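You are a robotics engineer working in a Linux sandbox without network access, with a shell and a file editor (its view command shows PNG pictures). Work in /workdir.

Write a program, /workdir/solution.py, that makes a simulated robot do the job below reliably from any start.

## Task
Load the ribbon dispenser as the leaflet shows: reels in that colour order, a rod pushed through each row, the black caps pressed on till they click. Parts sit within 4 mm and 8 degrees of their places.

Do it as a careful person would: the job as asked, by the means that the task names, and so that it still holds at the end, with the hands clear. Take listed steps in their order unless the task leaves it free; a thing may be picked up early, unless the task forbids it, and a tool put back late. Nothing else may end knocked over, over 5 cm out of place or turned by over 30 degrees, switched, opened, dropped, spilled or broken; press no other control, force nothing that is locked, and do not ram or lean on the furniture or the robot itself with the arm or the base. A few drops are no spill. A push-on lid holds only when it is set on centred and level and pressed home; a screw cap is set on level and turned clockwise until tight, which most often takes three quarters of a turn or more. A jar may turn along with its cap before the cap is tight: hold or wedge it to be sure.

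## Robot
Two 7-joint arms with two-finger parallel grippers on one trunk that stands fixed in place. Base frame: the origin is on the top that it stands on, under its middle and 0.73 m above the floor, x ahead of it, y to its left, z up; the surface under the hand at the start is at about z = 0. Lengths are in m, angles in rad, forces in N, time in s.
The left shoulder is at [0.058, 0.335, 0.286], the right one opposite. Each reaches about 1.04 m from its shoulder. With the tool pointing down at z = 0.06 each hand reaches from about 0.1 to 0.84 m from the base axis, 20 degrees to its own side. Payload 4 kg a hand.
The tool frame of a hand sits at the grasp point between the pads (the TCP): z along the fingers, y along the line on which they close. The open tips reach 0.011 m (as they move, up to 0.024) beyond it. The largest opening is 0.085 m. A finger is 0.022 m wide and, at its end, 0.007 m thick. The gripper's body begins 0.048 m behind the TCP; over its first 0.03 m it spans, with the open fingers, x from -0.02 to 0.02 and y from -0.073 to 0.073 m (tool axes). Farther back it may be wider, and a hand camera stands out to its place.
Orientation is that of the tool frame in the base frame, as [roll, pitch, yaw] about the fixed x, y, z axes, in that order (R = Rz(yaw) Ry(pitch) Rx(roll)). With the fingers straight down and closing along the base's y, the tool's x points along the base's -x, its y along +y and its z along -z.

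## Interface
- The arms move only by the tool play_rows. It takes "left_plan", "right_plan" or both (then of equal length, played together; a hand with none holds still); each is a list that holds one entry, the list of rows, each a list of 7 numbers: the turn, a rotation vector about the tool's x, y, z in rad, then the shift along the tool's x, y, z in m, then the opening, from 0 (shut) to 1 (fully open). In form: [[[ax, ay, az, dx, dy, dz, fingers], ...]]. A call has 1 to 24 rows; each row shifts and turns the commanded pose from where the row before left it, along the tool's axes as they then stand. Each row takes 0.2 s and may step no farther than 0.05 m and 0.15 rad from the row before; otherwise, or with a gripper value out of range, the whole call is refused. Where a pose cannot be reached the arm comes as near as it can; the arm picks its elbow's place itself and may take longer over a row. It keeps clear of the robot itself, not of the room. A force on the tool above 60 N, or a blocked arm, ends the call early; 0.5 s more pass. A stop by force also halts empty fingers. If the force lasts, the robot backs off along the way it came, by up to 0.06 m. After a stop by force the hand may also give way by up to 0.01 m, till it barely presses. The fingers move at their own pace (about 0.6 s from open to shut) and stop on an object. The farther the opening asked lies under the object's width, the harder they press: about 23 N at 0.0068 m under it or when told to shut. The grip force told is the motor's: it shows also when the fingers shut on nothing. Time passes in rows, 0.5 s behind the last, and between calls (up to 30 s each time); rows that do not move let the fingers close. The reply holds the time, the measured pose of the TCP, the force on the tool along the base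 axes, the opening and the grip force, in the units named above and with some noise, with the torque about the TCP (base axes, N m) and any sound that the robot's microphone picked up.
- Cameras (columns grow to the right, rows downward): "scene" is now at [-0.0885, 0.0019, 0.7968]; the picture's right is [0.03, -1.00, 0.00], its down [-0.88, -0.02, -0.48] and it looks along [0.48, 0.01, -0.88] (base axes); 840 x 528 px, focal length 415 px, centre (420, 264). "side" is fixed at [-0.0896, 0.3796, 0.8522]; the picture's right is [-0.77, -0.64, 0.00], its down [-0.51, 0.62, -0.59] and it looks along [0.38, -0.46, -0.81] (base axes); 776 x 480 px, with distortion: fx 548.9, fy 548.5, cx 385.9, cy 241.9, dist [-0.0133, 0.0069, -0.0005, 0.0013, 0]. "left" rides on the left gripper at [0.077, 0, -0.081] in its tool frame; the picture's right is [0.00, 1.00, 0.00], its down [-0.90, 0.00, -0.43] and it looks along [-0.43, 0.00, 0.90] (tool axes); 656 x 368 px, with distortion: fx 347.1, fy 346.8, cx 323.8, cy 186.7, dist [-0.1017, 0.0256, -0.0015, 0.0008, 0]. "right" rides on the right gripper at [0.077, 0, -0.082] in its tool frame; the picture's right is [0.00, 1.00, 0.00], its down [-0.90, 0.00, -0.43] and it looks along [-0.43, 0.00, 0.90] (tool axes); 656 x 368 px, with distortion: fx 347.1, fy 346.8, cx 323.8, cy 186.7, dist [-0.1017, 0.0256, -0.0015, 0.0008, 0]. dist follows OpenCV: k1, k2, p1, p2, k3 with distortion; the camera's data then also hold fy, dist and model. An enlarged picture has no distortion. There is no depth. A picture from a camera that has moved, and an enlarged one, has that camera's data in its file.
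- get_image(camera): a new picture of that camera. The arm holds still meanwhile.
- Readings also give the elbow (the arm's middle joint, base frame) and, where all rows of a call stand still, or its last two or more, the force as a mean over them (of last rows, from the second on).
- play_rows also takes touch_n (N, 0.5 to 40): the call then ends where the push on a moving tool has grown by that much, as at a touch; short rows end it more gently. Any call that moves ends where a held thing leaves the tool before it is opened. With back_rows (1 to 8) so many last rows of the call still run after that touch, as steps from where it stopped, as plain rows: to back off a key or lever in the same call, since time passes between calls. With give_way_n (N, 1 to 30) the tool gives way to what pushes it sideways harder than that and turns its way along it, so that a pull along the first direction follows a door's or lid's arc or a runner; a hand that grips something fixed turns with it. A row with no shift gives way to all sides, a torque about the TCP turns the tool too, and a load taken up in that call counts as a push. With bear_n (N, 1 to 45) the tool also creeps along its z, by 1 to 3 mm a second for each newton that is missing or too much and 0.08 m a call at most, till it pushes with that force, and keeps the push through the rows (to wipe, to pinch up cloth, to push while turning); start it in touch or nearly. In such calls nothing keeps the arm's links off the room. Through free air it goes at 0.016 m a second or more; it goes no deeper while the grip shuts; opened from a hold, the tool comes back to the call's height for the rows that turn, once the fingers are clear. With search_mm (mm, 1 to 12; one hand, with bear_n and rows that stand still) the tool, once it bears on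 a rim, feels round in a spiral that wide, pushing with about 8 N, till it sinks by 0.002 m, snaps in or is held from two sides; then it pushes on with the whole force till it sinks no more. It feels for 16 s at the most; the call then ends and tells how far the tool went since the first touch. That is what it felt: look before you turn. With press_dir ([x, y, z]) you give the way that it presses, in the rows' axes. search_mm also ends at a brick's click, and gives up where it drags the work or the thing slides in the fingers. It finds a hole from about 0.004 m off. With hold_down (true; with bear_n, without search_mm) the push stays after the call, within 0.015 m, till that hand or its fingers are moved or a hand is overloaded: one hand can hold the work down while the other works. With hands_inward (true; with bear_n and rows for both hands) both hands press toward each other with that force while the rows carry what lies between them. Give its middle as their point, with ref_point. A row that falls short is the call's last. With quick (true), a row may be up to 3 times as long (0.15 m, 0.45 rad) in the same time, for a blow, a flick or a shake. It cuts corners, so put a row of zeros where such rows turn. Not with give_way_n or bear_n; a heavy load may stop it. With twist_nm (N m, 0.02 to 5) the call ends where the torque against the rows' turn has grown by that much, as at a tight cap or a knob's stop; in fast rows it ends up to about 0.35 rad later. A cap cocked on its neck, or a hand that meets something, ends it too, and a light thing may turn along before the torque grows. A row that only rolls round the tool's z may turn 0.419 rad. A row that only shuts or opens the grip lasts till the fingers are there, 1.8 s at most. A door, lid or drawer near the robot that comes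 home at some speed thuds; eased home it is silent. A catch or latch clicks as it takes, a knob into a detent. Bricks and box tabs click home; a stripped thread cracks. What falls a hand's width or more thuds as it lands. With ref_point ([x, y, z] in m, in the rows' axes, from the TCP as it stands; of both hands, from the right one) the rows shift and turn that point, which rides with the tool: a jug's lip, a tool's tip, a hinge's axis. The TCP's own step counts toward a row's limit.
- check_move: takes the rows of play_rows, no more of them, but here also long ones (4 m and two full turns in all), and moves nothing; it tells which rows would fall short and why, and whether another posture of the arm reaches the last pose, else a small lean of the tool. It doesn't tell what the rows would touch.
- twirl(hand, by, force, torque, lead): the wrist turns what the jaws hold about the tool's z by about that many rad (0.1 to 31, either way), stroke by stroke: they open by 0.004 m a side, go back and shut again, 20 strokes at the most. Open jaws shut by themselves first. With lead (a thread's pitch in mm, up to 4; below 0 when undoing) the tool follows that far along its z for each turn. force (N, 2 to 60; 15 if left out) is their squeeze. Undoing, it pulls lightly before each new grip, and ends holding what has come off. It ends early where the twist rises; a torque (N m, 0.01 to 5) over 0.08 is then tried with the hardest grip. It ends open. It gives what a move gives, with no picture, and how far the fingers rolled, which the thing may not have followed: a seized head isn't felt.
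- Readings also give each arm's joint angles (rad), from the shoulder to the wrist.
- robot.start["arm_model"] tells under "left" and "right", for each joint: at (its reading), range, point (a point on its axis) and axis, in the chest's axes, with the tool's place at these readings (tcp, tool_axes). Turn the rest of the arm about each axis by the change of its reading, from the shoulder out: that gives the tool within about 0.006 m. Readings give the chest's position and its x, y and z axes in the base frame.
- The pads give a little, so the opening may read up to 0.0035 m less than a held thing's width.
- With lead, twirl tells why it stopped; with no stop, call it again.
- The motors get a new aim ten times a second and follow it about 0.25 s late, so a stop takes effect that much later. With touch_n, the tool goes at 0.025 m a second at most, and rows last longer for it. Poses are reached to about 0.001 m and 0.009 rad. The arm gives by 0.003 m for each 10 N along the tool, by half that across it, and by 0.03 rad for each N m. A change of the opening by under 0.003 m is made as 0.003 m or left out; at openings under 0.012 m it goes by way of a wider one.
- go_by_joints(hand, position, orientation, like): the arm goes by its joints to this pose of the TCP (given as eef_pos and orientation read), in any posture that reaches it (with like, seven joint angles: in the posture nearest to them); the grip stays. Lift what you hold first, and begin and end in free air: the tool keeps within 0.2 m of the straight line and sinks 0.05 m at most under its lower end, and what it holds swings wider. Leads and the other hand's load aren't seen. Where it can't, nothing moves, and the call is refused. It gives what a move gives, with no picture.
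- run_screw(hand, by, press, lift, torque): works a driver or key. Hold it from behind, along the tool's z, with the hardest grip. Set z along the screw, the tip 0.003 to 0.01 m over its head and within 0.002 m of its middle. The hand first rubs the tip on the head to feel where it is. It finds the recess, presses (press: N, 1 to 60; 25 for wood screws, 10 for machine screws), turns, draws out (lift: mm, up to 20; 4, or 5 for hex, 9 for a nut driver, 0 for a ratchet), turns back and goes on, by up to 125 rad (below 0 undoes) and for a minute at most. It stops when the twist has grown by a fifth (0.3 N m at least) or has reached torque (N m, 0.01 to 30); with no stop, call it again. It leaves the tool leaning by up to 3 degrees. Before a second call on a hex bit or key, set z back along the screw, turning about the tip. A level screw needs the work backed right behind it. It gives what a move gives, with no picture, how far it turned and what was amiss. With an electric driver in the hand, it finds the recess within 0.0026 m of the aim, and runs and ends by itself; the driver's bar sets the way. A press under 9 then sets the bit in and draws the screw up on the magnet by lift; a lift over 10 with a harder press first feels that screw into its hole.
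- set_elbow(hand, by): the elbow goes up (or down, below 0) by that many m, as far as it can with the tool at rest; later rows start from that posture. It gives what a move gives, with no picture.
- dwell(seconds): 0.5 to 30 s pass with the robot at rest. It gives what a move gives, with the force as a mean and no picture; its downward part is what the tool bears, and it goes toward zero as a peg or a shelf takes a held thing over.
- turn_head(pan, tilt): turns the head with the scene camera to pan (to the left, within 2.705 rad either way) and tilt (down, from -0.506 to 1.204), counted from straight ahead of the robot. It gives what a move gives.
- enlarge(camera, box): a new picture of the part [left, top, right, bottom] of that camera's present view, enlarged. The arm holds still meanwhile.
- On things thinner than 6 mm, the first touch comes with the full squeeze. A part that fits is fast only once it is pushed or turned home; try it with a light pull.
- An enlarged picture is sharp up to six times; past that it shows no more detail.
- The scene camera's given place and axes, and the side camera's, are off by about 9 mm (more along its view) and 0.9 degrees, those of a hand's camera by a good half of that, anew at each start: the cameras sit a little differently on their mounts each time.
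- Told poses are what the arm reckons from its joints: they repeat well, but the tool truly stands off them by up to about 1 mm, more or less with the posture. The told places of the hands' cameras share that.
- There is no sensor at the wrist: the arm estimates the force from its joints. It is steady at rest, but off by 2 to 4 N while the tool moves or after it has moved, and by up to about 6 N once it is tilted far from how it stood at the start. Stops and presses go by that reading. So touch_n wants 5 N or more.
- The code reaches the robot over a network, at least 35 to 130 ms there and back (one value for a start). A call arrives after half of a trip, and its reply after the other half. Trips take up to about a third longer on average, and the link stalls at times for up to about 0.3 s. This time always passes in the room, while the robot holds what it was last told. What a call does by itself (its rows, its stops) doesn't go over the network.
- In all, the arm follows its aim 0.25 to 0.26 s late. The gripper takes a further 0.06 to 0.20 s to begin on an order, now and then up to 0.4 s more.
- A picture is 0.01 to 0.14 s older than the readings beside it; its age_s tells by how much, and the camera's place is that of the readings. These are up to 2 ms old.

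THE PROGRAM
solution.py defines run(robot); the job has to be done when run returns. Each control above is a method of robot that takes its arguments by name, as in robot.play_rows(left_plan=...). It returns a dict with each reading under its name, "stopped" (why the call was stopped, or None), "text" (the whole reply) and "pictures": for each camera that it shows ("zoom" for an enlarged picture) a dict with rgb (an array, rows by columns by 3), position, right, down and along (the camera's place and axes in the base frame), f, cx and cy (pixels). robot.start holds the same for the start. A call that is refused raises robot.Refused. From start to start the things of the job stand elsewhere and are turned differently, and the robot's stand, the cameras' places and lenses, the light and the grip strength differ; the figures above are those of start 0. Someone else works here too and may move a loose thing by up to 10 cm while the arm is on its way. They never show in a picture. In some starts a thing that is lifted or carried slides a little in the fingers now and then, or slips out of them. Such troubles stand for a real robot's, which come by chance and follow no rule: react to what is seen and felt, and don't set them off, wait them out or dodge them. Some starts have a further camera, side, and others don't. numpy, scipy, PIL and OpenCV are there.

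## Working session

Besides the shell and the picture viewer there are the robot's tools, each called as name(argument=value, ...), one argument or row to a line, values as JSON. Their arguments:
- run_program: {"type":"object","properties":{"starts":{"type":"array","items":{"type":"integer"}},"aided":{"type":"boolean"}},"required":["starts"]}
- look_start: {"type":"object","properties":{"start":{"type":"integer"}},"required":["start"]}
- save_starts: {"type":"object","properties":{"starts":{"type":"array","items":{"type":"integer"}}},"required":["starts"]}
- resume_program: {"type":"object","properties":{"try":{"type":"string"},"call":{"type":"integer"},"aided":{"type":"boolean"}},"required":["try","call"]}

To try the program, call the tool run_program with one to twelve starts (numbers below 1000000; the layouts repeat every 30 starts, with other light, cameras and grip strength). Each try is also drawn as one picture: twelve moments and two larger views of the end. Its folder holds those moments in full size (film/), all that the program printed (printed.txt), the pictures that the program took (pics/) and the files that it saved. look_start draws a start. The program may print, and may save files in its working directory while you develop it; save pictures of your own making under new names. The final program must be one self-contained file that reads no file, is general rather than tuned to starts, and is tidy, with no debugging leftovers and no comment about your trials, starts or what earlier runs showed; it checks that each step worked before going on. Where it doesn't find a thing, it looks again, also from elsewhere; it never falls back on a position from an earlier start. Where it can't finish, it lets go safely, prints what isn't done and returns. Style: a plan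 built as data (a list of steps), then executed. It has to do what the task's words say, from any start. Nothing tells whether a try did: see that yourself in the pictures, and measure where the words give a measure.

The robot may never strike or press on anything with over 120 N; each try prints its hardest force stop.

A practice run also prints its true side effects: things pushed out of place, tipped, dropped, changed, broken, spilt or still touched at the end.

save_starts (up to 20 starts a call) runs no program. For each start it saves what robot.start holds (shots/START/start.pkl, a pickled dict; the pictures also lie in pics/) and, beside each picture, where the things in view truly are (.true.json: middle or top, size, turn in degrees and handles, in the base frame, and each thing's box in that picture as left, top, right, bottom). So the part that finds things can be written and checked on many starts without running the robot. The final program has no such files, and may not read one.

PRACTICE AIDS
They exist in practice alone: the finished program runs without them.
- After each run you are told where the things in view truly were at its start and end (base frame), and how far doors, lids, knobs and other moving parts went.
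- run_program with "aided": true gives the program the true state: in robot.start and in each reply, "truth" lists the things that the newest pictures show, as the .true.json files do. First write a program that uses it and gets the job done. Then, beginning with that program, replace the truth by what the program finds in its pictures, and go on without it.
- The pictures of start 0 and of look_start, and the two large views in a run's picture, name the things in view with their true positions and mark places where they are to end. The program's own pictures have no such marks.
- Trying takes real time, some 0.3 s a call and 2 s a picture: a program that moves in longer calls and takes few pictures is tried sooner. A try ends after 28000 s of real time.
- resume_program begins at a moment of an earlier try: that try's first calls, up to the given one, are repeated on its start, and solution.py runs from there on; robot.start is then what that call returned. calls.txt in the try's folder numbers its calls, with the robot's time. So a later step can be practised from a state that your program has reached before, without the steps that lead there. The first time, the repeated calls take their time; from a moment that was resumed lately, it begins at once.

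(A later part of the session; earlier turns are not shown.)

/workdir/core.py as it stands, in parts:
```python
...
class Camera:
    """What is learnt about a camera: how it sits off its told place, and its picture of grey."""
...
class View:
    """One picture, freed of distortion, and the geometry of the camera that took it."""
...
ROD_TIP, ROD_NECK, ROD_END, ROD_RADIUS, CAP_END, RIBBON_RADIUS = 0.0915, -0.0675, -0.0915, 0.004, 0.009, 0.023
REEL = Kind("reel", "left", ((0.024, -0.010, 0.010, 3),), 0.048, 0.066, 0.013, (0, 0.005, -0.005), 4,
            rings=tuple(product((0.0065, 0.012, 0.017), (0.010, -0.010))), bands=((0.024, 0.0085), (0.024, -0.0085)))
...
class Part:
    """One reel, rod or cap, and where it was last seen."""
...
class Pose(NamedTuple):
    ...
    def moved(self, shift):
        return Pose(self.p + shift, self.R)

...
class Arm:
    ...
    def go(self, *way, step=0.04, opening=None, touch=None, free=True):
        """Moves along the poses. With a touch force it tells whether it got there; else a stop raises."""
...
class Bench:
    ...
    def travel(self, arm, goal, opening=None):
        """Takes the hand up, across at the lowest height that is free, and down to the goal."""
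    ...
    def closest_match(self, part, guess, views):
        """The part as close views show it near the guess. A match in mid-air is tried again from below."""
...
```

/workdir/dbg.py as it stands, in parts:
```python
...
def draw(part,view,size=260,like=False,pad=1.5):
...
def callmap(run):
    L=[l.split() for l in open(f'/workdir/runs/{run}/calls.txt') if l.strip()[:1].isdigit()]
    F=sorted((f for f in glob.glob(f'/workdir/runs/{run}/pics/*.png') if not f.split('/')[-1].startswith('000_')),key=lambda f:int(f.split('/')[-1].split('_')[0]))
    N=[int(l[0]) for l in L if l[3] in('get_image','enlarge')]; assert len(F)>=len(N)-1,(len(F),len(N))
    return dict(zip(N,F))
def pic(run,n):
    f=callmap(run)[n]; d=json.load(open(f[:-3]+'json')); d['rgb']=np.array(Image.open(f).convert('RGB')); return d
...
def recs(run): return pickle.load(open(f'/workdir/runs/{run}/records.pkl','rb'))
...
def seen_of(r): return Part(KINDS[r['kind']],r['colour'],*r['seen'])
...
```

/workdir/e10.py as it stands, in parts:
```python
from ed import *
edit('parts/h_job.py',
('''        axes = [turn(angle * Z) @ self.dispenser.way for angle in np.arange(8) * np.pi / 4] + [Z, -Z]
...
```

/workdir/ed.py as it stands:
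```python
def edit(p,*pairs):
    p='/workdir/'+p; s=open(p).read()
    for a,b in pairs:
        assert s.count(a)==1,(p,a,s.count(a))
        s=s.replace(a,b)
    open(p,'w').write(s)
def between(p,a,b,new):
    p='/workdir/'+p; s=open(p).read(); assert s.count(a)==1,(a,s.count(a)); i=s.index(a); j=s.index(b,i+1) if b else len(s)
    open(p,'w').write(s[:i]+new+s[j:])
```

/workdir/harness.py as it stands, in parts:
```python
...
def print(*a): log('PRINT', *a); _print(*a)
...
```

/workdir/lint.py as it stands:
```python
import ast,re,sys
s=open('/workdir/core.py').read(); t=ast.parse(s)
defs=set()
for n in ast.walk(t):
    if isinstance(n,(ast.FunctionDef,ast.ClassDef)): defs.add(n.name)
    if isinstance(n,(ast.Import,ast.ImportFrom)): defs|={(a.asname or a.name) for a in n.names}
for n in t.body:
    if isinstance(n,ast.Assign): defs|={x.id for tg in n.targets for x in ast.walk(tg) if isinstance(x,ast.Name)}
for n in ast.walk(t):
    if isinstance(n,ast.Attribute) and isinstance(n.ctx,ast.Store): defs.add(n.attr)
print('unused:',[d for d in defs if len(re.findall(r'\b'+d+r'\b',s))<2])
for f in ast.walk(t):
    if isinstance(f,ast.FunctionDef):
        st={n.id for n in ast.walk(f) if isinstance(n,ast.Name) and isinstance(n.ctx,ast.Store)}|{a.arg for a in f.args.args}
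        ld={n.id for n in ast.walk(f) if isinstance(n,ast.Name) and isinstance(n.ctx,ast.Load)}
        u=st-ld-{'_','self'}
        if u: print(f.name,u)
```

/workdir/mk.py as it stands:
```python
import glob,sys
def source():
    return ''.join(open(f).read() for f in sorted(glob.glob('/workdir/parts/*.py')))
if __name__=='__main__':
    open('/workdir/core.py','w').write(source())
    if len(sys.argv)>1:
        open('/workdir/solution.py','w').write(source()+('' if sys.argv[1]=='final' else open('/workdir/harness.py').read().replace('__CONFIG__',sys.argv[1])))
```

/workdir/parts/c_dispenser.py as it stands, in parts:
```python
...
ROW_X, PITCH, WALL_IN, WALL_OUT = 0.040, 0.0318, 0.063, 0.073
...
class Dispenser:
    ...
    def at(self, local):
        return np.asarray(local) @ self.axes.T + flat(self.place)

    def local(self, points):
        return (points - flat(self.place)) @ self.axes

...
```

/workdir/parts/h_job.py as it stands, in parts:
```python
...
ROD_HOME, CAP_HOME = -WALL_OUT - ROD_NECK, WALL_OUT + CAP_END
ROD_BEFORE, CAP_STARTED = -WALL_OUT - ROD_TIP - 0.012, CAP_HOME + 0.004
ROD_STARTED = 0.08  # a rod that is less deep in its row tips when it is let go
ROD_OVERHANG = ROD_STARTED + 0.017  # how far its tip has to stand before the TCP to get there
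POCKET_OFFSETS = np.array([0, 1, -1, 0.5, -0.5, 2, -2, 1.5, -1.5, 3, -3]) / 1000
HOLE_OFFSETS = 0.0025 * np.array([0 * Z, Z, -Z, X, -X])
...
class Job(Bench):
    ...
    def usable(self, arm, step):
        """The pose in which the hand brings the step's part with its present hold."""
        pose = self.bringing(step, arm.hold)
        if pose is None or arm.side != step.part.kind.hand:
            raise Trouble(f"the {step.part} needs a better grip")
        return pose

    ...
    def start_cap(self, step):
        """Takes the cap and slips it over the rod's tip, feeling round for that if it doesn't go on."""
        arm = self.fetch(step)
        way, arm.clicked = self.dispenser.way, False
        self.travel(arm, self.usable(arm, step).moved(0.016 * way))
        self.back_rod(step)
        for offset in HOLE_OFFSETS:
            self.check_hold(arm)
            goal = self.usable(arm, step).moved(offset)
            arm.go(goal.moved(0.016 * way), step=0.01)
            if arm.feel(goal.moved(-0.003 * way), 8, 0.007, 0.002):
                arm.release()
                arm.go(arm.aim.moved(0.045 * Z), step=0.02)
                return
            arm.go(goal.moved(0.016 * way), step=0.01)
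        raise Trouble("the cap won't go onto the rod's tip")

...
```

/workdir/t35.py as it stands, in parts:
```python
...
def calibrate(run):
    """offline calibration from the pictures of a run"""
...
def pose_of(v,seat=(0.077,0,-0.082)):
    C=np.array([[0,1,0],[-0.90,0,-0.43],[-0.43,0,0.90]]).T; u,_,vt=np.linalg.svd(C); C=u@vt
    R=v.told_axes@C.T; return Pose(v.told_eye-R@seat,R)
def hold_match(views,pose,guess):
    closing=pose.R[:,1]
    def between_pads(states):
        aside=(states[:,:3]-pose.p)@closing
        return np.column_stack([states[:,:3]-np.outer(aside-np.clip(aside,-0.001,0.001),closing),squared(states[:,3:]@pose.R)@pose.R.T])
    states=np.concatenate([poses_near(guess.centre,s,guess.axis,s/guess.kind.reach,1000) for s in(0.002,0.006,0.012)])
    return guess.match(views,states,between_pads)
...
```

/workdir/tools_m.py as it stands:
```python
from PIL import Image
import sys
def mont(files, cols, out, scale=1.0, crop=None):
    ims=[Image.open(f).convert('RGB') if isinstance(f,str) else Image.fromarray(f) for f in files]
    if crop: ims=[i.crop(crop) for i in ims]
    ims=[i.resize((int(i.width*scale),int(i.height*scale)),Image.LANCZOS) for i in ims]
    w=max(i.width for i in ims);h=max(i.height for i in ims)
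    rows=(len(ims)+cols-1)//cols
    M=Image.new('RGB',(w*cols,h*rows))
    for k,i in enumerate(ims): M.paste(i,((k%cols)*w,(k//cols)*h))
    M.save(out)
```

```bash
cd /workdir && python3 rep.py 045; for r in 21166 21034; do echo == $r; sed -n '/STEP wood rod of the far row try 1/,/STEP black/p' runs/045_start$r/log.txt | grep -E "STEP|GRASP|gauge|GAUGE|FAULT|feel|PRINT|inspect.*rod" | cut -c1-150; done
```

```text
045_start21034 insp 59-70 31-66 56-60 hold 56-71 - 44-62 done 22 46 - F2 feelF7 fit 23 77 66 79 snap 20.6 19.3 calls 556 t 910.0 real 798
045_start21133 insp 59-69 55-67 69-69 hold 56-64 - 56-56 done 22 44 - F2 feelF3 fit 55 84 84 84 snap 20.0 19.4 calls 455 t 758.3 real 626
     call 168 heard None stopped stopped in row 2 (left hand): the held thing left the tool; the commanded pose is now the measured one
     call 170 heard None stopped stopped in row 3 (left hand): the held thing left the tool; the commanded pose is now the measured one
     PRINT Once more: the left arm was stopped: stopped in row 3 (left hand): the held thing left the tool; the commanded pose is now the measured one
045_start21166 insp 59-70 56-66 66-71 hold 64-74 - 57-61 done 26 48 - F2 feelF6 fit 83 86 83 86 snap 22.6 19.8 calls 504 t 790.7 real 663
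== 21166
STEP wood rod of the far row try 1 call 197 t 311.4 real 219 cpu 41
   inspect [199, 202] wood rod score 0.62 at [ 203.1 -234.9   26.2] axis [0.01, 1.0, 0.05] err [0.1 3.1 0.2] true yaw -170.0 tilt 87
   GRASP wood rod axis [1.0, 0.0, -0.0] tilt 0.40 room 0.9
   feel right 205 calls 1 True [-0.2  0.4 -0.1] F [ 0.5  0.9 -0.6] w 16.3
   gauge 213 hold [49.7  0.  18.9] -0.002 -> [49.7  0.  18.9] -0.005 err [0.4 1.9 0.1] true yaw -180.0 tilt 90 tilt 89.8
   FAULT shallow 0.074
   feel right 215 calls 1 True [ 0.2  0.4 -0.4] F [ 0.9 -1.5  0.5] w 7.6
   feel right 219 calls 1 True [0.  0.1 0. ] F [-0.7 -0.1  0.3] w 0.0
   feel right 220 calls 3 False [ -0.1 -53.4   2.1] F [-0.4 -0.2  0.8] w 0.0
PRINT wood rod of the far row: the rod won't go home
PRINT orange reel of the far row: no longer seen in its place
STEP wood rod of the far row try 2 call 243 t 394.1 real 280 cpu 52
   inspect [246, 249] wood rod score 0.57 at [ 324.4 -107.    38.5] axis [0.02, 0.98, 0.19] err [0.4 1.  0.5] true yaw -171.0 tilt 79
   GRASP wood rod axis [1.0, -0.0, -0.0] tilt 0.19 room 11.8
   feel right 252 calls 1 True [ 0.3 -0.3 -0.2] F [0.2 1.1 0.2] w 16.8
PRINT wood rod of the far row: the rod had stuck, and has been drawn out for a new start
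   gauge 261 hold [50.4 -0.  18.7] -0.003 -> [50.4 -0.  20.8] 0.003 err [-0.   2.1 -0.6] true yaw -179.0 tilt 90 tilt 90.0
   feel right 263 calls 3 False [ 0.1 -0.4 10.2] F [1.1 0.1 0.5] w 7.6
STEP wood rod of the far row try 3 call 271 t 432.2 real 311 cpu 60
   inspect [273, 276] wood rod score 0.64 at [ 335.2 -229.7   19.7] axis [-0.01, 1.0, -0.04] err [0.2 2.3 0.7] true yaw 178.0 tilt 92
   GRASP wood rod axis [1.0, 0.0, 0.0] tilt 0.04 room 4.1
   feel right 279 calls 1 True [-0.1 -0.   0.1] F [ 1.   0.4 -0.4] w 17.7
   gauge 287 hold [50.   0.  19.2] -0.001 -> [50.   0.  19.9] 0.000 err [0.  3.3 0. ] true yaw -179.0 tilt 90 tilt 90.1
   FAULT off [0, 0, -0.007]
   feel right 290 calls 5 False [  0.2 -40.8  -0.8] F [ 1.7 -0.5 -0.8] w 7.6
   gauge 299 hold [50.   0.  19.9] 0.000 -> [50.  -0.  19.5] 0.005 err [ 0.2  5.5 -0.8] true yaw -179.0 tilt 90 tilt 90.3
   feel right 301 calls 2 True [ 0.2  0.5 -0.3] F [ 1.  -2.5 -2.6] w 7.6
   feel right 306 calls 1 True [-0.8  0.7 -0.2] F [ 0.3  0.1 -0.4] w 0.0
   feel right 307 calls 1 True [-0.4 -4.4  0.1] F [ 0.  -1.9 -1.4] w 0.0
STEP wood rod of the near row try 1 call 309 t 490.7 real 358 cpu 62
   inspect [312, 315] wood rod score 0.64 at [ 160.1 -236.3   24.4] axis [0.01, 1.0, 0.05] err [-0.9  1.7 -1.6] true yaw -170.0 tilt 87
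   GRASP wood rod axis [1.0, -0.0, -0.0] tilt 0.50 room 1.3
   feel right 318 calls 1 True [ 0.  -0.4 -0.3] F [ 1.7  1.1 -0.7] w 17.3
   gauge 326 hold [ 8.8 -0.  19.1] 0.005 -> [ 8.8 -0.  18.4] 0.022 err [ 0.4  0.6 -0.3] true yaw 180.0 tilt 91 tilt 91.0
   FAULT off [0, 0, 0.006]
   feel right 329 calls 3 False [  0.9 -84.9   0.7] F [-0.1  0.9 -2. ] w 7.6
   gauge 336 hold [ 8.8 -0.  18.4] 0.022 -> [ 8.7 -0.  17.2] -0.091 err [ 1.3  1.7 -0.2] true yaw -172.0 tilt 83 tilt 83.5
   FAULT shallow 0.055
   feel right 338 calls 1 True [ 0.1  0.5 -0.3] F [ 1.6 -0.6 -2.6] w 7.6
   feel right 342 calls 1 True [-0.2  0.1 -0.1] F [-0.5  1.2  0.4] w 0.0
   feel right 343 calls 3 False [  0.5 -86.1   0.9] F [-0.4 -0.9  5.3] w 0.0
PRINT wood rod of the near row: the rod won't go home
STEP wood rod of the near row try 2 call 351 t 541.5 real 402 cpu 69
   inspect [354, 357] wood rod score 0.61 at [ 244.7 -129.8   35.3] axis [-0.0, 0.99, 0.14] err [-0.3  1.2  0.3] true yaw -171.0 tilt 82
   GRASP wood rod axis [1.0, -0.0, -0.0] tilt 0.25 room 8.3
   feel right 360 calls 1 True [ 0.3 -0.2 -0.4] F [ 1.2 -0.2 -0.6] w 16.8
PRINT wood rod of the near row: the rod had stuck, and has been drawn out for a new start
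   gauge 369 hold [50.2 -0.  19.2] 0.001 -> [50.2  0.  19.8] -0.005 err [0.6 2.6 0.3] true yaw -179.0 tilt 89 tilt 89.4
   feel right 371 calls 3 False [ 0.6  0.2 11.1] F [0.6 0.6 0.8] w 8.0
STEP wood rod of the near row try 3 call 379 t 585.0 real 440 cpu 79
   inspect [381, 384] wood rod score 0.66 at [ 294.5 -230.6   19.1] axis [-0.02, 1.0, -0.04] err [0.5 1.4 0.1] true yaw 179.0 tilt 92
   GRASP wood rod axis [1.0, 0.0, 0.0] tilt 0.11 room 2.4
   feel right 387 calls 1 True [-0.5  0.3  0.2] F [0.8 0.2 0.5] w 17.3
   gauge 395 hold [49.7  0.  19.1] -0.002 -> [49.7  0.  19.6] 0.004 err [ 0.7  2.2 -0.4] true yaw -179.0 tilt 90 tilt 90.1
   feel right 397 calls 2 True [0.2 1.2 0.8] F [-0.8  0.  -1.8] w 7.6
   feel right 402 calls 1 True [-0.5  0.4  0.3] F [ 0.1  0.7 -0.5] w 0.0
   feel right 403 calls 1 True [-0.1 -4.6  0.2] F [ 0.2 -0.8  0. ] w 0.0
STEP black cap of the far row try 1 call 411 t 637.5 real 479 cpu 87
== 21034
STEP wood rod of the far row try 1 call 198 t 320.6 real 225 cpu 42
   inspect [200, 203] wood rod score 0.62 at [ 201.8 -236.4   26. ] axis [0.01, 1.0, 0.05] err [-1.2  1.6  0. ] true yaw -170.0 tilt 87
   GRASP wood rod axis [1.0, -0.0, -0.0] tilt 0.40 room 1.0
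   feel right 206 calls 1 True [-0.2 -0.  -0.2] F [-0.3 -1.1  0.3] w 16.3
   gauge 214 hold [49.8 -0.  19.2] -0.000 -> [49.8 -0.  17.6] -0.010 err [-0.4  0.8  1.1] true yaw -180.0 tilt 90 tilt 89.4
   FAULT shallow 0.074
   feel right 216 calls 1 True [ 0.3  0.3 -0.9] F [-1.3 -1.5  0.6] w 7.6
   feel right 220 calls 1 True [ 0.2  0.5 -0.1] F [-1.7  0.7  1.3] w 0.0
   feel right 221 calls 3 False [ -0.  -48.4   2. ] F [ 0.4 -1.1  1.3] w 0.0
PRINT wood rod of the far row: the rod won't go home
PRINT orange reel of the far row: no longer seen in its place
STEP wood rod of the far row try 2 call 244 t 406.0 real 288 cpu 52
   inspect [247, 250] wood rod score 0.53 at [ 324.9 -105.2   39. ] axis [0.0, 0.98, 0.21] err [-0.1 -0.2  0. ] true yaw -170.0 tilt 79
   GRASP wood rod axis [1.0, 0.0, -0.0] tilt 0.21 room 10.9
   feel right 254 calls 1 True [ 0.2  0.5 -0.1] F [-1.3  0.4 -0.2] w 16.3
PRINT wood rod of the far row: the rod had stuck, and has been drawn out for a new start
   gauge 263 hold [49.4  0.  19.2] 0.005 -> [49.4  0.  20.4] 0.007 err [-0.7  0.2  0. ] true yaw 179.0 tilt 90 tilt 90.1
   feel right 265 calls 3 False [ 0.5  0.5 10.5] F [-0.2 -0.9  0.8] w 7.6
STEP wood rod of the far row try 3 call 273 t 448.3 real 320 cpu 61
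   inspect [275, 278] wood rod score 0.64 at [ 334.3 -228.2   18.7] axis [0.0, 1.0, -0.03] err [-0.7  0.8 -0.3] true yaw 177.0 tilt 92
   GRASP wood rod axis [1.0, -0.0, 0.0] tilt 0.03 room 4.1
   feel right 281 calls 1 True [ 0.2  0.4 -0.5] F [-0.1  0.2  1.4] w 16.7
   gauge 289 hold [49.6  0.  18.6] -0.002 -> [49.6 -0.  18.4] -0.003 err [-1.2  1.2  0.6] true yaw 179.0 tilt 90 tilt 89.9
   FAULT off [0, 0, -0.007]
   feel right 292 calls 3 False [  -0.5 -126.2    0.2] F [-0.6 -1.5 -1.2] w 7.6
   gauge 299 hold [49.6 -0.  18.4] -0.003 -> [49.6 -0.  18. ] -0.016 err [-0.7  0.9  0.2] true yaw -179.0 tilt 89 tilt 88.8
   feel right 301 calls 2 True [-1.2  1.6  0.3] F [-0.3 -2.3 -2.2] w 7.6
   feel right 306 calls 1 True [0.  0.7 0. ] F [-0.8  0.3  1.8] w 0.0
   feel right 307 calls 1 True [-0.5 -4.2  0.3] F [-1.2  0.  -0.3] w 0.0
STEP wood rod of the near row try 1 call 309 t 501.4 real 361 cpu 63
   inspect [311, 314] wood rod score 0.61 at [ 160.1 -236.4   25.7] axis [0.01, 1.0, 0.05] err [-0.9  1.6 -0.3] true yaw -170.0 tilt 87
   GRASP wood rod axis [1.0, -0.0, -0.2] tilt 0.51 room 0.4
   feel right 318 calls 1 True [-0.2 -0.4  0.1] F [1.2 0.4 2.6] w 17.1
   gauge 326 hold [49.7  0.  12.9] -0.153 -> [49.6 -0.  12.4] -0.163 err [-1.6  1.2  0.3] true yaw -179.0 tilt 90 tilt 89.3
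   FAULT off [0, 0, 0.006]
   feel right 329 calls 3 False [   0.1 -124.4    0.1] F [-0.7 -1.2  0.7] w 7.6
   gauge 336 hold [49.6 -0.  12.4] -0.163 -> [48.6 -0.   7.7] -0.235 err [-1.1  1.2  0. ] true yaw -175.0 tilt 86 tilt 85.6
   FAULT shallow 0.055
   feel right 338 calls 1 True [-0.   1.  -0.8] F [-2.1 -1.3 -0.7] w 7.6
   feel right 342 calls 1 True [-0.2 -0.1 -0. ] F [0.4 0.  2.5] w 0.0
   feel right 343 calls 5 False [ -0.1 -44.4   0.3] F [ 0.4 -0.4  2.7] w 0.0
PRINT wood rod of the near row: the rod won't go home
STEP wood rod of the near row try 2 call 353 t 556.9 real 414 cpu 71
   inspect [356, 359] wood rod score 0.31 at [247.7 -42.5  42.4] axis [-0.02, 1.0, 0.07] err [-77.3 -17.5   1.4] true yaw 180.0 tilt 90
   inspect [369, 372] wood rod score 0.59 at [ 242.9 -133.1   34.8] axis [0.03, 0.99, 0.15] err [-1.1  0.9 -0.2] true yaw -174.0 tilt 82
   GRASP wood rod axis [1.0, -0.0, -0.0] tilt 0.25 room 7.5
   feel right 375 calls 1 True [ 0.6 -0.2 -0.3] F [0.6 0.3 0.1] w 17.5
PRINT wood rod of the near row: the rod had stuck, and has been drawn out for a new start
   gauge 384 hold [50.2 -0.  19. ] 0.000 -> [50.2  0.  19.4] -0.003 err [-0.5  1.6  1.1] true yaw -180.0 tilt 90 tilt 89.9
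   feel right 386 calls 3 False [ 0.5  0.3 11.1] F [-0.2 -0.3  0.2] w 7.6
STEP wood rod of the near row try 3 call 394 t 634.2 real 480 cpu 94
   inspect [396, 399] wood rod score 0.66 at [ 296.2 -229.5   18.7] axis [-0.02, 1.0, -0.03] err [-0.8  0.5 -0.3] true yaw 176.0 tilt 92
   GRASP wood rod axis [1.0, -0.0, 0.0] tilt 0.10 room 2.6
   feel right 402 calls 1 True [ 0.3  0.6 -0.2] F [ 0.1 -0.3  0.9] w 16.7
   gauge 410 hold [49.3 -0.  18.9] 0.002 -> [49.3  0.  19. ] 0.006 err [-1.   1.1  0.5] true yaw 179.0 tilt 90 tilt 90.1
   feel right 412 calls 2 True [ 0.7  1.1 -0. ] F [-1.5 -1.8  1.2] w 7.6
   feel right 417 calls 1 True [0.1 0.5 0.1] F [-0.7  0.8  1.9] w 0.0
   feel right 418 calls 1 True [ 0.9 -5.   0.4] F [-1.  -2.2  0.3] w 0.0
STEP black cap of the far row try 1 call 426 t 688.4 real 533 cpu 103
```

```bash
cd /workdir && sed -n '/STEP teal reel of the near row try 1/,/STEP green/p' runs/045_start21133/log.txt | grep -v shows_done | cut -c1-190; echo; sed -n '/STEP black cap of the far row try 1/,/try 2/p' runs/045_start21034/log.txt | grep -v shows_done | cut -c1-190; grep -h "check_hold.*reel" runs/045_start21133/log.txt | cut -c1-150
```

```text
STEP teal reel of the near row try 1 call 158 t 259.0 real 172 cpu 31
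   inspect [160, 163] teal reel score 0.69 at [386.6  88.9  35.2] axis [0.01, 1.0, -0.01] err [-0.4 -1.1 -0.8] true yaw 0.0 tilt 90
   GRASP teal reel axis [-1.0, 0.0, 0.0] tilt 0.01 room 11.7
   feel left 166 calls 1 True [ 0.3 -0.3  0. ] F [-0.2 -0.8  3.6] w 66.5
   call 168 heard None stopped stopped in row 2 (left hand): the held thing left the tool; the commanded pose is now the measured one
   TROUBLE call 169 the teal reel slipped out of the fingers goal [386.6  88.9  78.9] off [ 1.8 -1.1  4.9] joints [0.55, 0.55, -0.11, 1.96, 0.09, 0.62, 0.86] [] F [ 0.6  0.2 10. ]
PRINT teal reel of the near row: the teal reel slipped out of the fingers
   call 170 heard None stopped stopped in row 3 (left hand): the held thing left the tool; the commanded pose is now the measured one
PRINT Once more: the left arm was stopped: stopped in row 3 (left hand): the held thing left the tool; the commanded pose is now the measured one
   fit [174] scene 0.72 [334.7 -71.9  -4.1] 
STEP teal reel of the near row try 2 call 175 t 287.1 real 194 cpu 36
   inspect [178, 181] teal reel score 0.67 at [385.7  90.3  34.4] axis [0.01, 1.0, -0.01] err [-0.3 -0.7 -1.6] true yaw 0.0 tilt 90
   GRASP teal reel axis [-1.0, -0.0, 0.0] tilt 0.01 room 11.2
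   feel left 184 calls 1 True [ 0.2 -0.2 -0.1] F [-0.7 -1.8 -0.4] w 66.0
   fit [187] scene 0.73 [334.7 -71.9  -4.3] ([0.335, -0.07, 0.036], -90.0)
   check_hold [189] teal reel score 0.61 at [293.9 -55.9  97.5] axis [0.0, 1.0, 0.01] err [-0.1 -1.9 -0.5] true yaw -5.0 tilt 89
   feel left 191 calls 1 True [ 0.3 -0.5  1. ] F [ 0.  -0.6  4.7] w 47.3
STEP green reel of the near row try 1 call 194 t 321.9 real 215 cpu 40

STEP black cap of the far row try 1 call 426 t 688.4 real 533 cpu 103
   sightings [427, 428] black cap 0.60[169 158  28] 0.54[168 103  28] 0.42[286  30  28] 0.41[235 -16  28]
   sightings [427, 428] black cap 0.60[169 158  28] 0.55[168 104  28] 0.42[235  10  28] 0.42[235 -22  28]
   inspect [432, 436] black cap score 0.56 at [171.8 159.3  20.2] axis [-0.02, -0.99, 0.15] err [-0.2  0.3 -1.8] true yaw 0.0 tilt 90
   GRASP black cap axis [1.0, -0.0, -0.3] tilt 0.19 room 2.0
   feel left 439 calls 1 True [-0.1 -0.2  0.1] F [-0.3 -1.6  0.1] w 34.6
   fit [442] scene 0.55 [285.4 -18.7  -2.9] ([0.285, -0.019, 0.036], -90.0)
   feel right 446 calls 1 True [-0.1 -0.1 -0.4] F [-1.6  0.2  1.9] w 0.0
   feel right 447 calls 1 True [-0.1 -6.  -0.1] F [-0.6 -0.9  1.9] w 0.0
   check_hold [449] black cap score 0.44 at [326.1  97.5  37.1] axis [0.01, 0.63, 0.78] err [ 0.1 14.5 -5.9] true yaw -52.0 tilt 82
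PRINT black cap of the far row: the black cap needs a better grip
   check_hold [455] black cap score 0.59 at [325.8  82.1  73.7] axis [-0.0, -1.0, -0.09] err [-0.2 -0.9  1.7] true yaw -52.0 tilt 82
   feel left 457 calls 3 False [ 0.1 -0.2 13.3] F [ 1.7 -1.3  0.2] w 19.4
   fit [465] scene 0.58 [285.4 -18.7  -3.1] 
STEP black cap of the far row try 2 call 466 t 760.2 real 610 cpu 122
   check_hold [58] yellow reel score 0.60 at [ 374.5 -118.9   97.9] axis [-0.0, 1.0, 0.0] err [-0.5 -0.9 -0.1] true yaw 0.0 tilt 90
   check_hold [76] orange reel score 0.63 at [373.5 -87.1  96.8] axis [0.0, 1.0, -0.0] err [-0.5 -1.1 -1.2] true yaw -1.0 tilt 90
   check_hold [96] red reel score 0.63 at [374.3 -55.6  97.2] axis [0.0, 1.0, 0.0] err [-0.7 -1.6 -0.8] true yaw -2.0 tilt 90
   check_hold [115] pink reel score 0.59 at [373.2 -23.6  96.8] axis [0.0, 1.0, 0.0] err [-0.8 -1.6 -0.2] true yaw -3.0 tilt 90
   check_hold [134] purple reel score 0.57 at [ 294.3 -119.2   99.9] axis [0.01, 1.0, 0.01] err [-0.7 -1.2 -0.1] true yaw -4.0 tilt 89
   check_hold [153] blue reel score 0.62 at [293.8 -88.4  97.8] axis [0.0, -1.0, -0.01] err [-0.2 -1.4 -0.2] true yaw -2.0 tilt 90
   check_hold [189] teal reel score 0.61 at [293.9 -55.9  97.5] axis [0.0, 1.0, 0.01] err [-0.1 -1.9 -0.5] true yaw -5.0 tilt 89
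   check_hold [208] green reel score 0.64 at [293.6 -23.7  96.9] axis [-0.0, -1.0, 0.0] err [-0.4 -1.7 -0.1] true yaw 0.0 tilt 90
```

```bash
cd /workdir && cat runs/042_start21133/printed.txt; python3 - <<'EOF'
from dbg import *
run='045_start21034'; ims=[]
for r in recs(run):
    if r['kind']=='cap' and r['who'] in('check_hold','inspect'):
        for n,m,g in r['views']:
            if n[0] in(432,436,449,455):
                v=View(pic(run,n[0]),Camera('left',m,g)); ims.append(draw(seen_of(r),v,330,pad=2.6))
                if n[0]==449: ims.append(draw(seen_of(r),v,330,True,pad=2.6)); print(r['guess']*1000)
run='042_start21133'; M=callmap(run); print([(n,M[n].split('_')[-1][0]) for n in sorted(M) if 40<n<330])
mont(ims,5,'v.png')
EOF
```

```text
orange reel of the far row: the orange reel needs a better grip
blue reel of the near row: the blue reel needs a better grip
Done: the dispenser is loaded.
[ 325.5   83.2   41.2  -14.5 -997.8  -12.1]
[(41, 'z'), (42, 'z'), (43, 'z'), (46, 'l'), (49, 'l'), (55, 'z'), (58, 'l'), (63, 'l'), (65, 'l'), (68, 'l'), (74, 'z'), (76, 'l'), (78, 'l'), (88, 'z'), (89, 'z'), (92, 'l'), (95, 'l'), (101, 'z'), (103, 'l'), (108, 'l'), (111, 'l'), (114, 'l'), (120, 'z'), (123, 'l'), (128, 'l'), (130, 'l'), (133, 'l'), (139, 'z'), (142, 'l'), (147, 'l'), (149, 'l'), (152, 'l'), (158, 'z'), (161, 'l'), (166, 'l'), (168, 'l'), (171, 'l'), (177, 'z'), (180, 'l'), (182, 'l'), (192, 'z'), (193, 'z'), (196, 'l'), (199, 'l'), (205, 'z'), (207, 'l'), (212, 'l'), (214, 'l'), (217, 'l'), (223, 'z'), (225, 'l'), (230, 'l'), (232, 'l'), (235, 'l'), (241, 'z'), (244, 'l'), (249, 'l'), (254, 'z'), (255, 'z'), (257, 'r'), (260, 'r'), (266, 'z'), (268, 'r'), (269, 'z'), (280, 'z'), (282, 'r'), (285, 'r'), (292, 'z'), (294, 'r'), (295, 'z'), (306, 'z'), (310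, 'z'), (311, 'z'), (312, 'z'), (313, 'z'), (316, 'l'), (317, 'z'), (320, 'l'), (321, 'z'), (327, 'z')]
```

View /workdir/v.png

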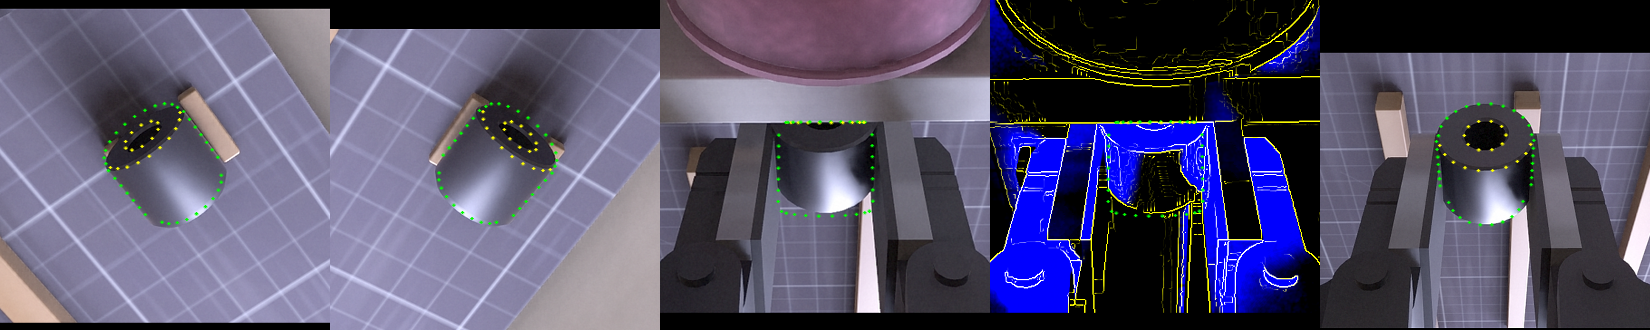

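```bash
cd /workdir && python3 - <<'EOF'
from t35 import *
run='042_start21133'; cams,D=calibrate(run); ims=[]
for n,c in((76,'orange'),(78,'orange'),(103,'orange'),(180,'blue'),(182,'blue')):
    v=View(pic(run,n),cams['left']); P=pose_of(v,(0.077,0,-0.081))
    s=hold_match([v],P,Part(REEL,c,P.at(0.013*Z),P.R[:,0])); print(n,'%.2f'%s.score,(s.centre-P.p)@P.R*1000,np.round(s.axis@P.R,2).tolist(),D.local(P.p)*1000); ims.append(draw(s,v,330,pad=2))
mont(ims,5,'v.png')
EOF
```

```text
76 0.64 [ 0.2 -0.1  7. ] [1.0, -0.0, 0.0] [ 39.3 -16.1 111.3]
78 0.58 [ 0.2 -0.1  7.1] [1.0, 0.0, -0.0] [ 39.6 -16.4 142.1]
103 0.61 [-0.2 -0.2 14. ] [1.0, -0.0, 0.01] [ 38.8 -16.  110.3]
180 0.45 [-15.5   0.8  34.2] [0.87, 0.0, 0.48] [-40.5 -16.2 109.9]
182 0.45 [-13.    0.4  31.1] [0.86, -0.0, 0.5] [-40.9 -16.6 140.1]
```

View /workdir/v.png

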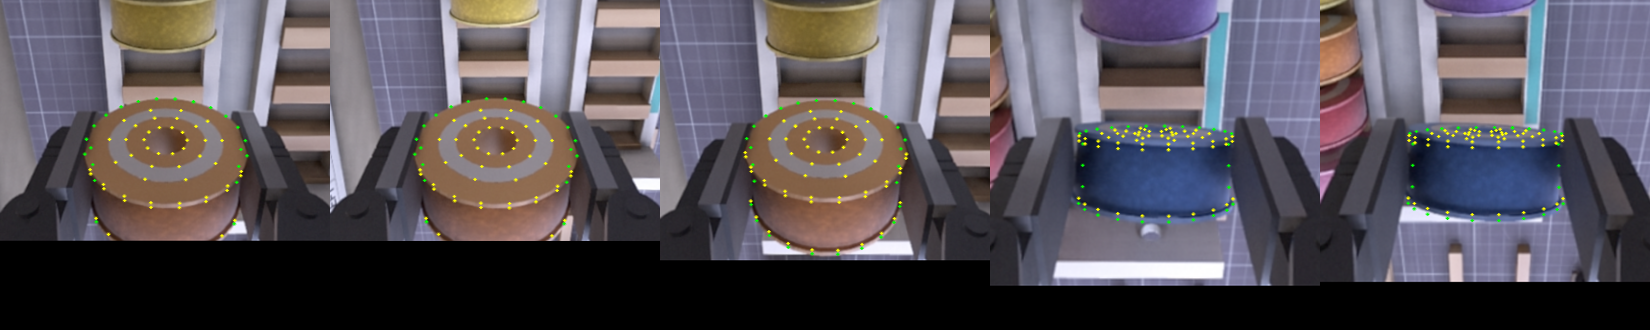

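```bash
cd /workdir && python3 - <<'EOF'
from t35 import *
run='042_start21133'; cams,D=calibrate(run); ims=[]
class J(Job):
    def __init__(s): s.dispenser=D; s.fitted=[]; s.parts=[]; s.leaflet=None
j=J()
for ns,c,true in(((65,68),'orange',[0.292,0.09,0.036]),((168,171),'blue',[0.292,0.142,0.036]),((46,49),'yellow',[0.387,0.142,0.036])):
    V=[View(pic(run,n),cams['left']) for n in ns]; p=Part(REEL,c)
    for k in range(4):
        s=j.closest_match(p,Part(REEL,c,np.array(true)+[0,0,-0.008],Y),V); print(c,'%.2f'%s.score,(s.centre-true)*1000,np.round(s.axis,2).tolist())
    ims+=[draw(s,v,300,pad=2) for v in V]
mont(ims,6,'v.png')
EOF
sed -n 66,77p runs/042_start21133/calls.txt | tr '\n' ';'
```

```text
orange 0.66 [-0.3 -1.8 -0.6] [-0.0, 1.0, -0.0]
orange 0.66 [-0.4 -1.8 -0.6] [-0.0, 1.0, -0.0]
orange 0.66 [-0.4 -1.7 -0.8] [-0.0, 1.0, -0.0]
orange 0.66 [-0.4 -1.7 -0.7] [-0.0, 1.0, -0.0]
blue 0.68 [-0.2 -1.3 -1.1] [0.0, 1.0, -0.0]
blue 0.68 [-0.2 -1.4 -0.9] [0.0, 1.0, -0.0]
blue 0.68 [-0.2 -1.4 -1. ] [-0.0, -1.0, 0.0]
blue 0.68 [-0.2 -1.3 -1. ] [0.0, 1.0, -0.0]
yellow 0.63 [-0.2 -1.4 -0.5] [0.0, 1.0, -0.0]
yellow 0.63 [-0.2 -1.3 -0.6] [0.0, 1.0, -0.0]
yellow 0.63 [-0.2 -1.3 -0.6] [0.0, 1.0, -0.0]
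yellow 0.63 [-0.3 -1.3 -0.7] [-0.0, 1.0, -0.0]
66 117.5 s play_rows;67 119.3 s play_rows;68 119.5 s get_image;69 124.3 s play_rows;70 125.1 s play_rows;71 127.1 s play_rows;72 128.9 s play_rows;73 129.9 s play_rows;74 130.0 s enlarge;75 132.9 s play_rows;76 133.0 s get_image;77 134.7 s play_rows;
```

View /workdir/v.png

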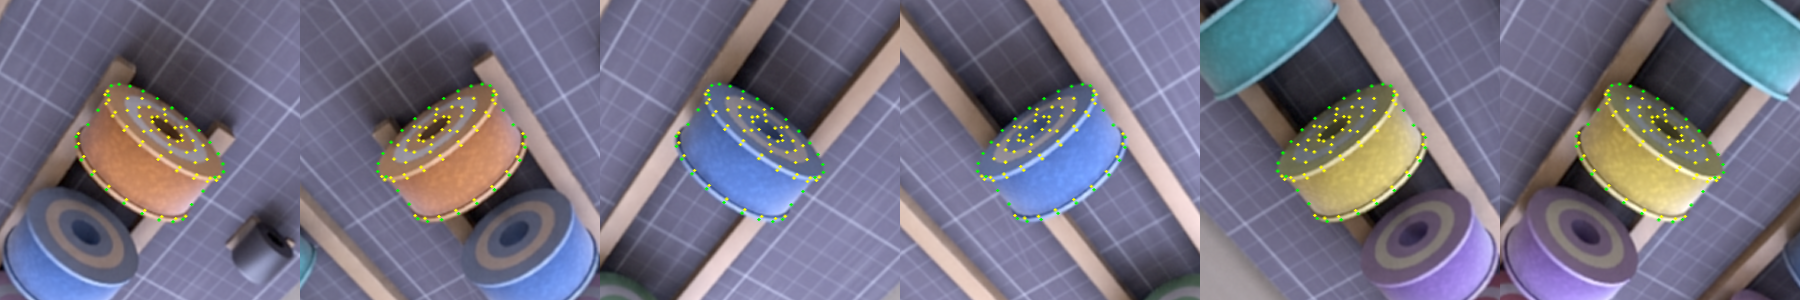

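```bash
cd /workdir && python3 - <<'EOF'
from ed import *
edit('parts/h_job.py',('-WALL_OUT - ROD_TIP - 0.012, CAP_HOME','-WALL_OUT - ROD_TIP - 0.02, CAP_HOME'),
('self.travel(arm, self.usable(arm, step).moved(0.016 * way))','self.travel(arm, self.usable(arm, step).moved(CAP_SHOWN * way))'),
('''                return
            arm.go(goal.moved(0.016 * way), step=0.01)
''','''                return
            arm.go(goal.moved(CAP_SHOWN * way), step=0.01)
'''),
('POCKET_OFFSETS = ','CAP_SHOWN = 0.032  # this far short of the rod, the wall doesn\'t hide a held cap from the hand\'s camera\nPOCKET_OFFSETS = '))
EOF
python3 mk.py '{}'; python3 lint.py; awk 'length>120' parts/*.py; python3 -c "print([31022+33*k for k in range(12)], [(31022+33*k)%30 for k in range(12)])"
```

```text
unused: ['run']
[31022, 31055, 31088, 31121, 31154, 31187, 31220, 31253, 31286, 31319, 31352, 31385] [2, 5, 8, 11, 14, 17, 20, 23, 26, 29, 2, 5]
```

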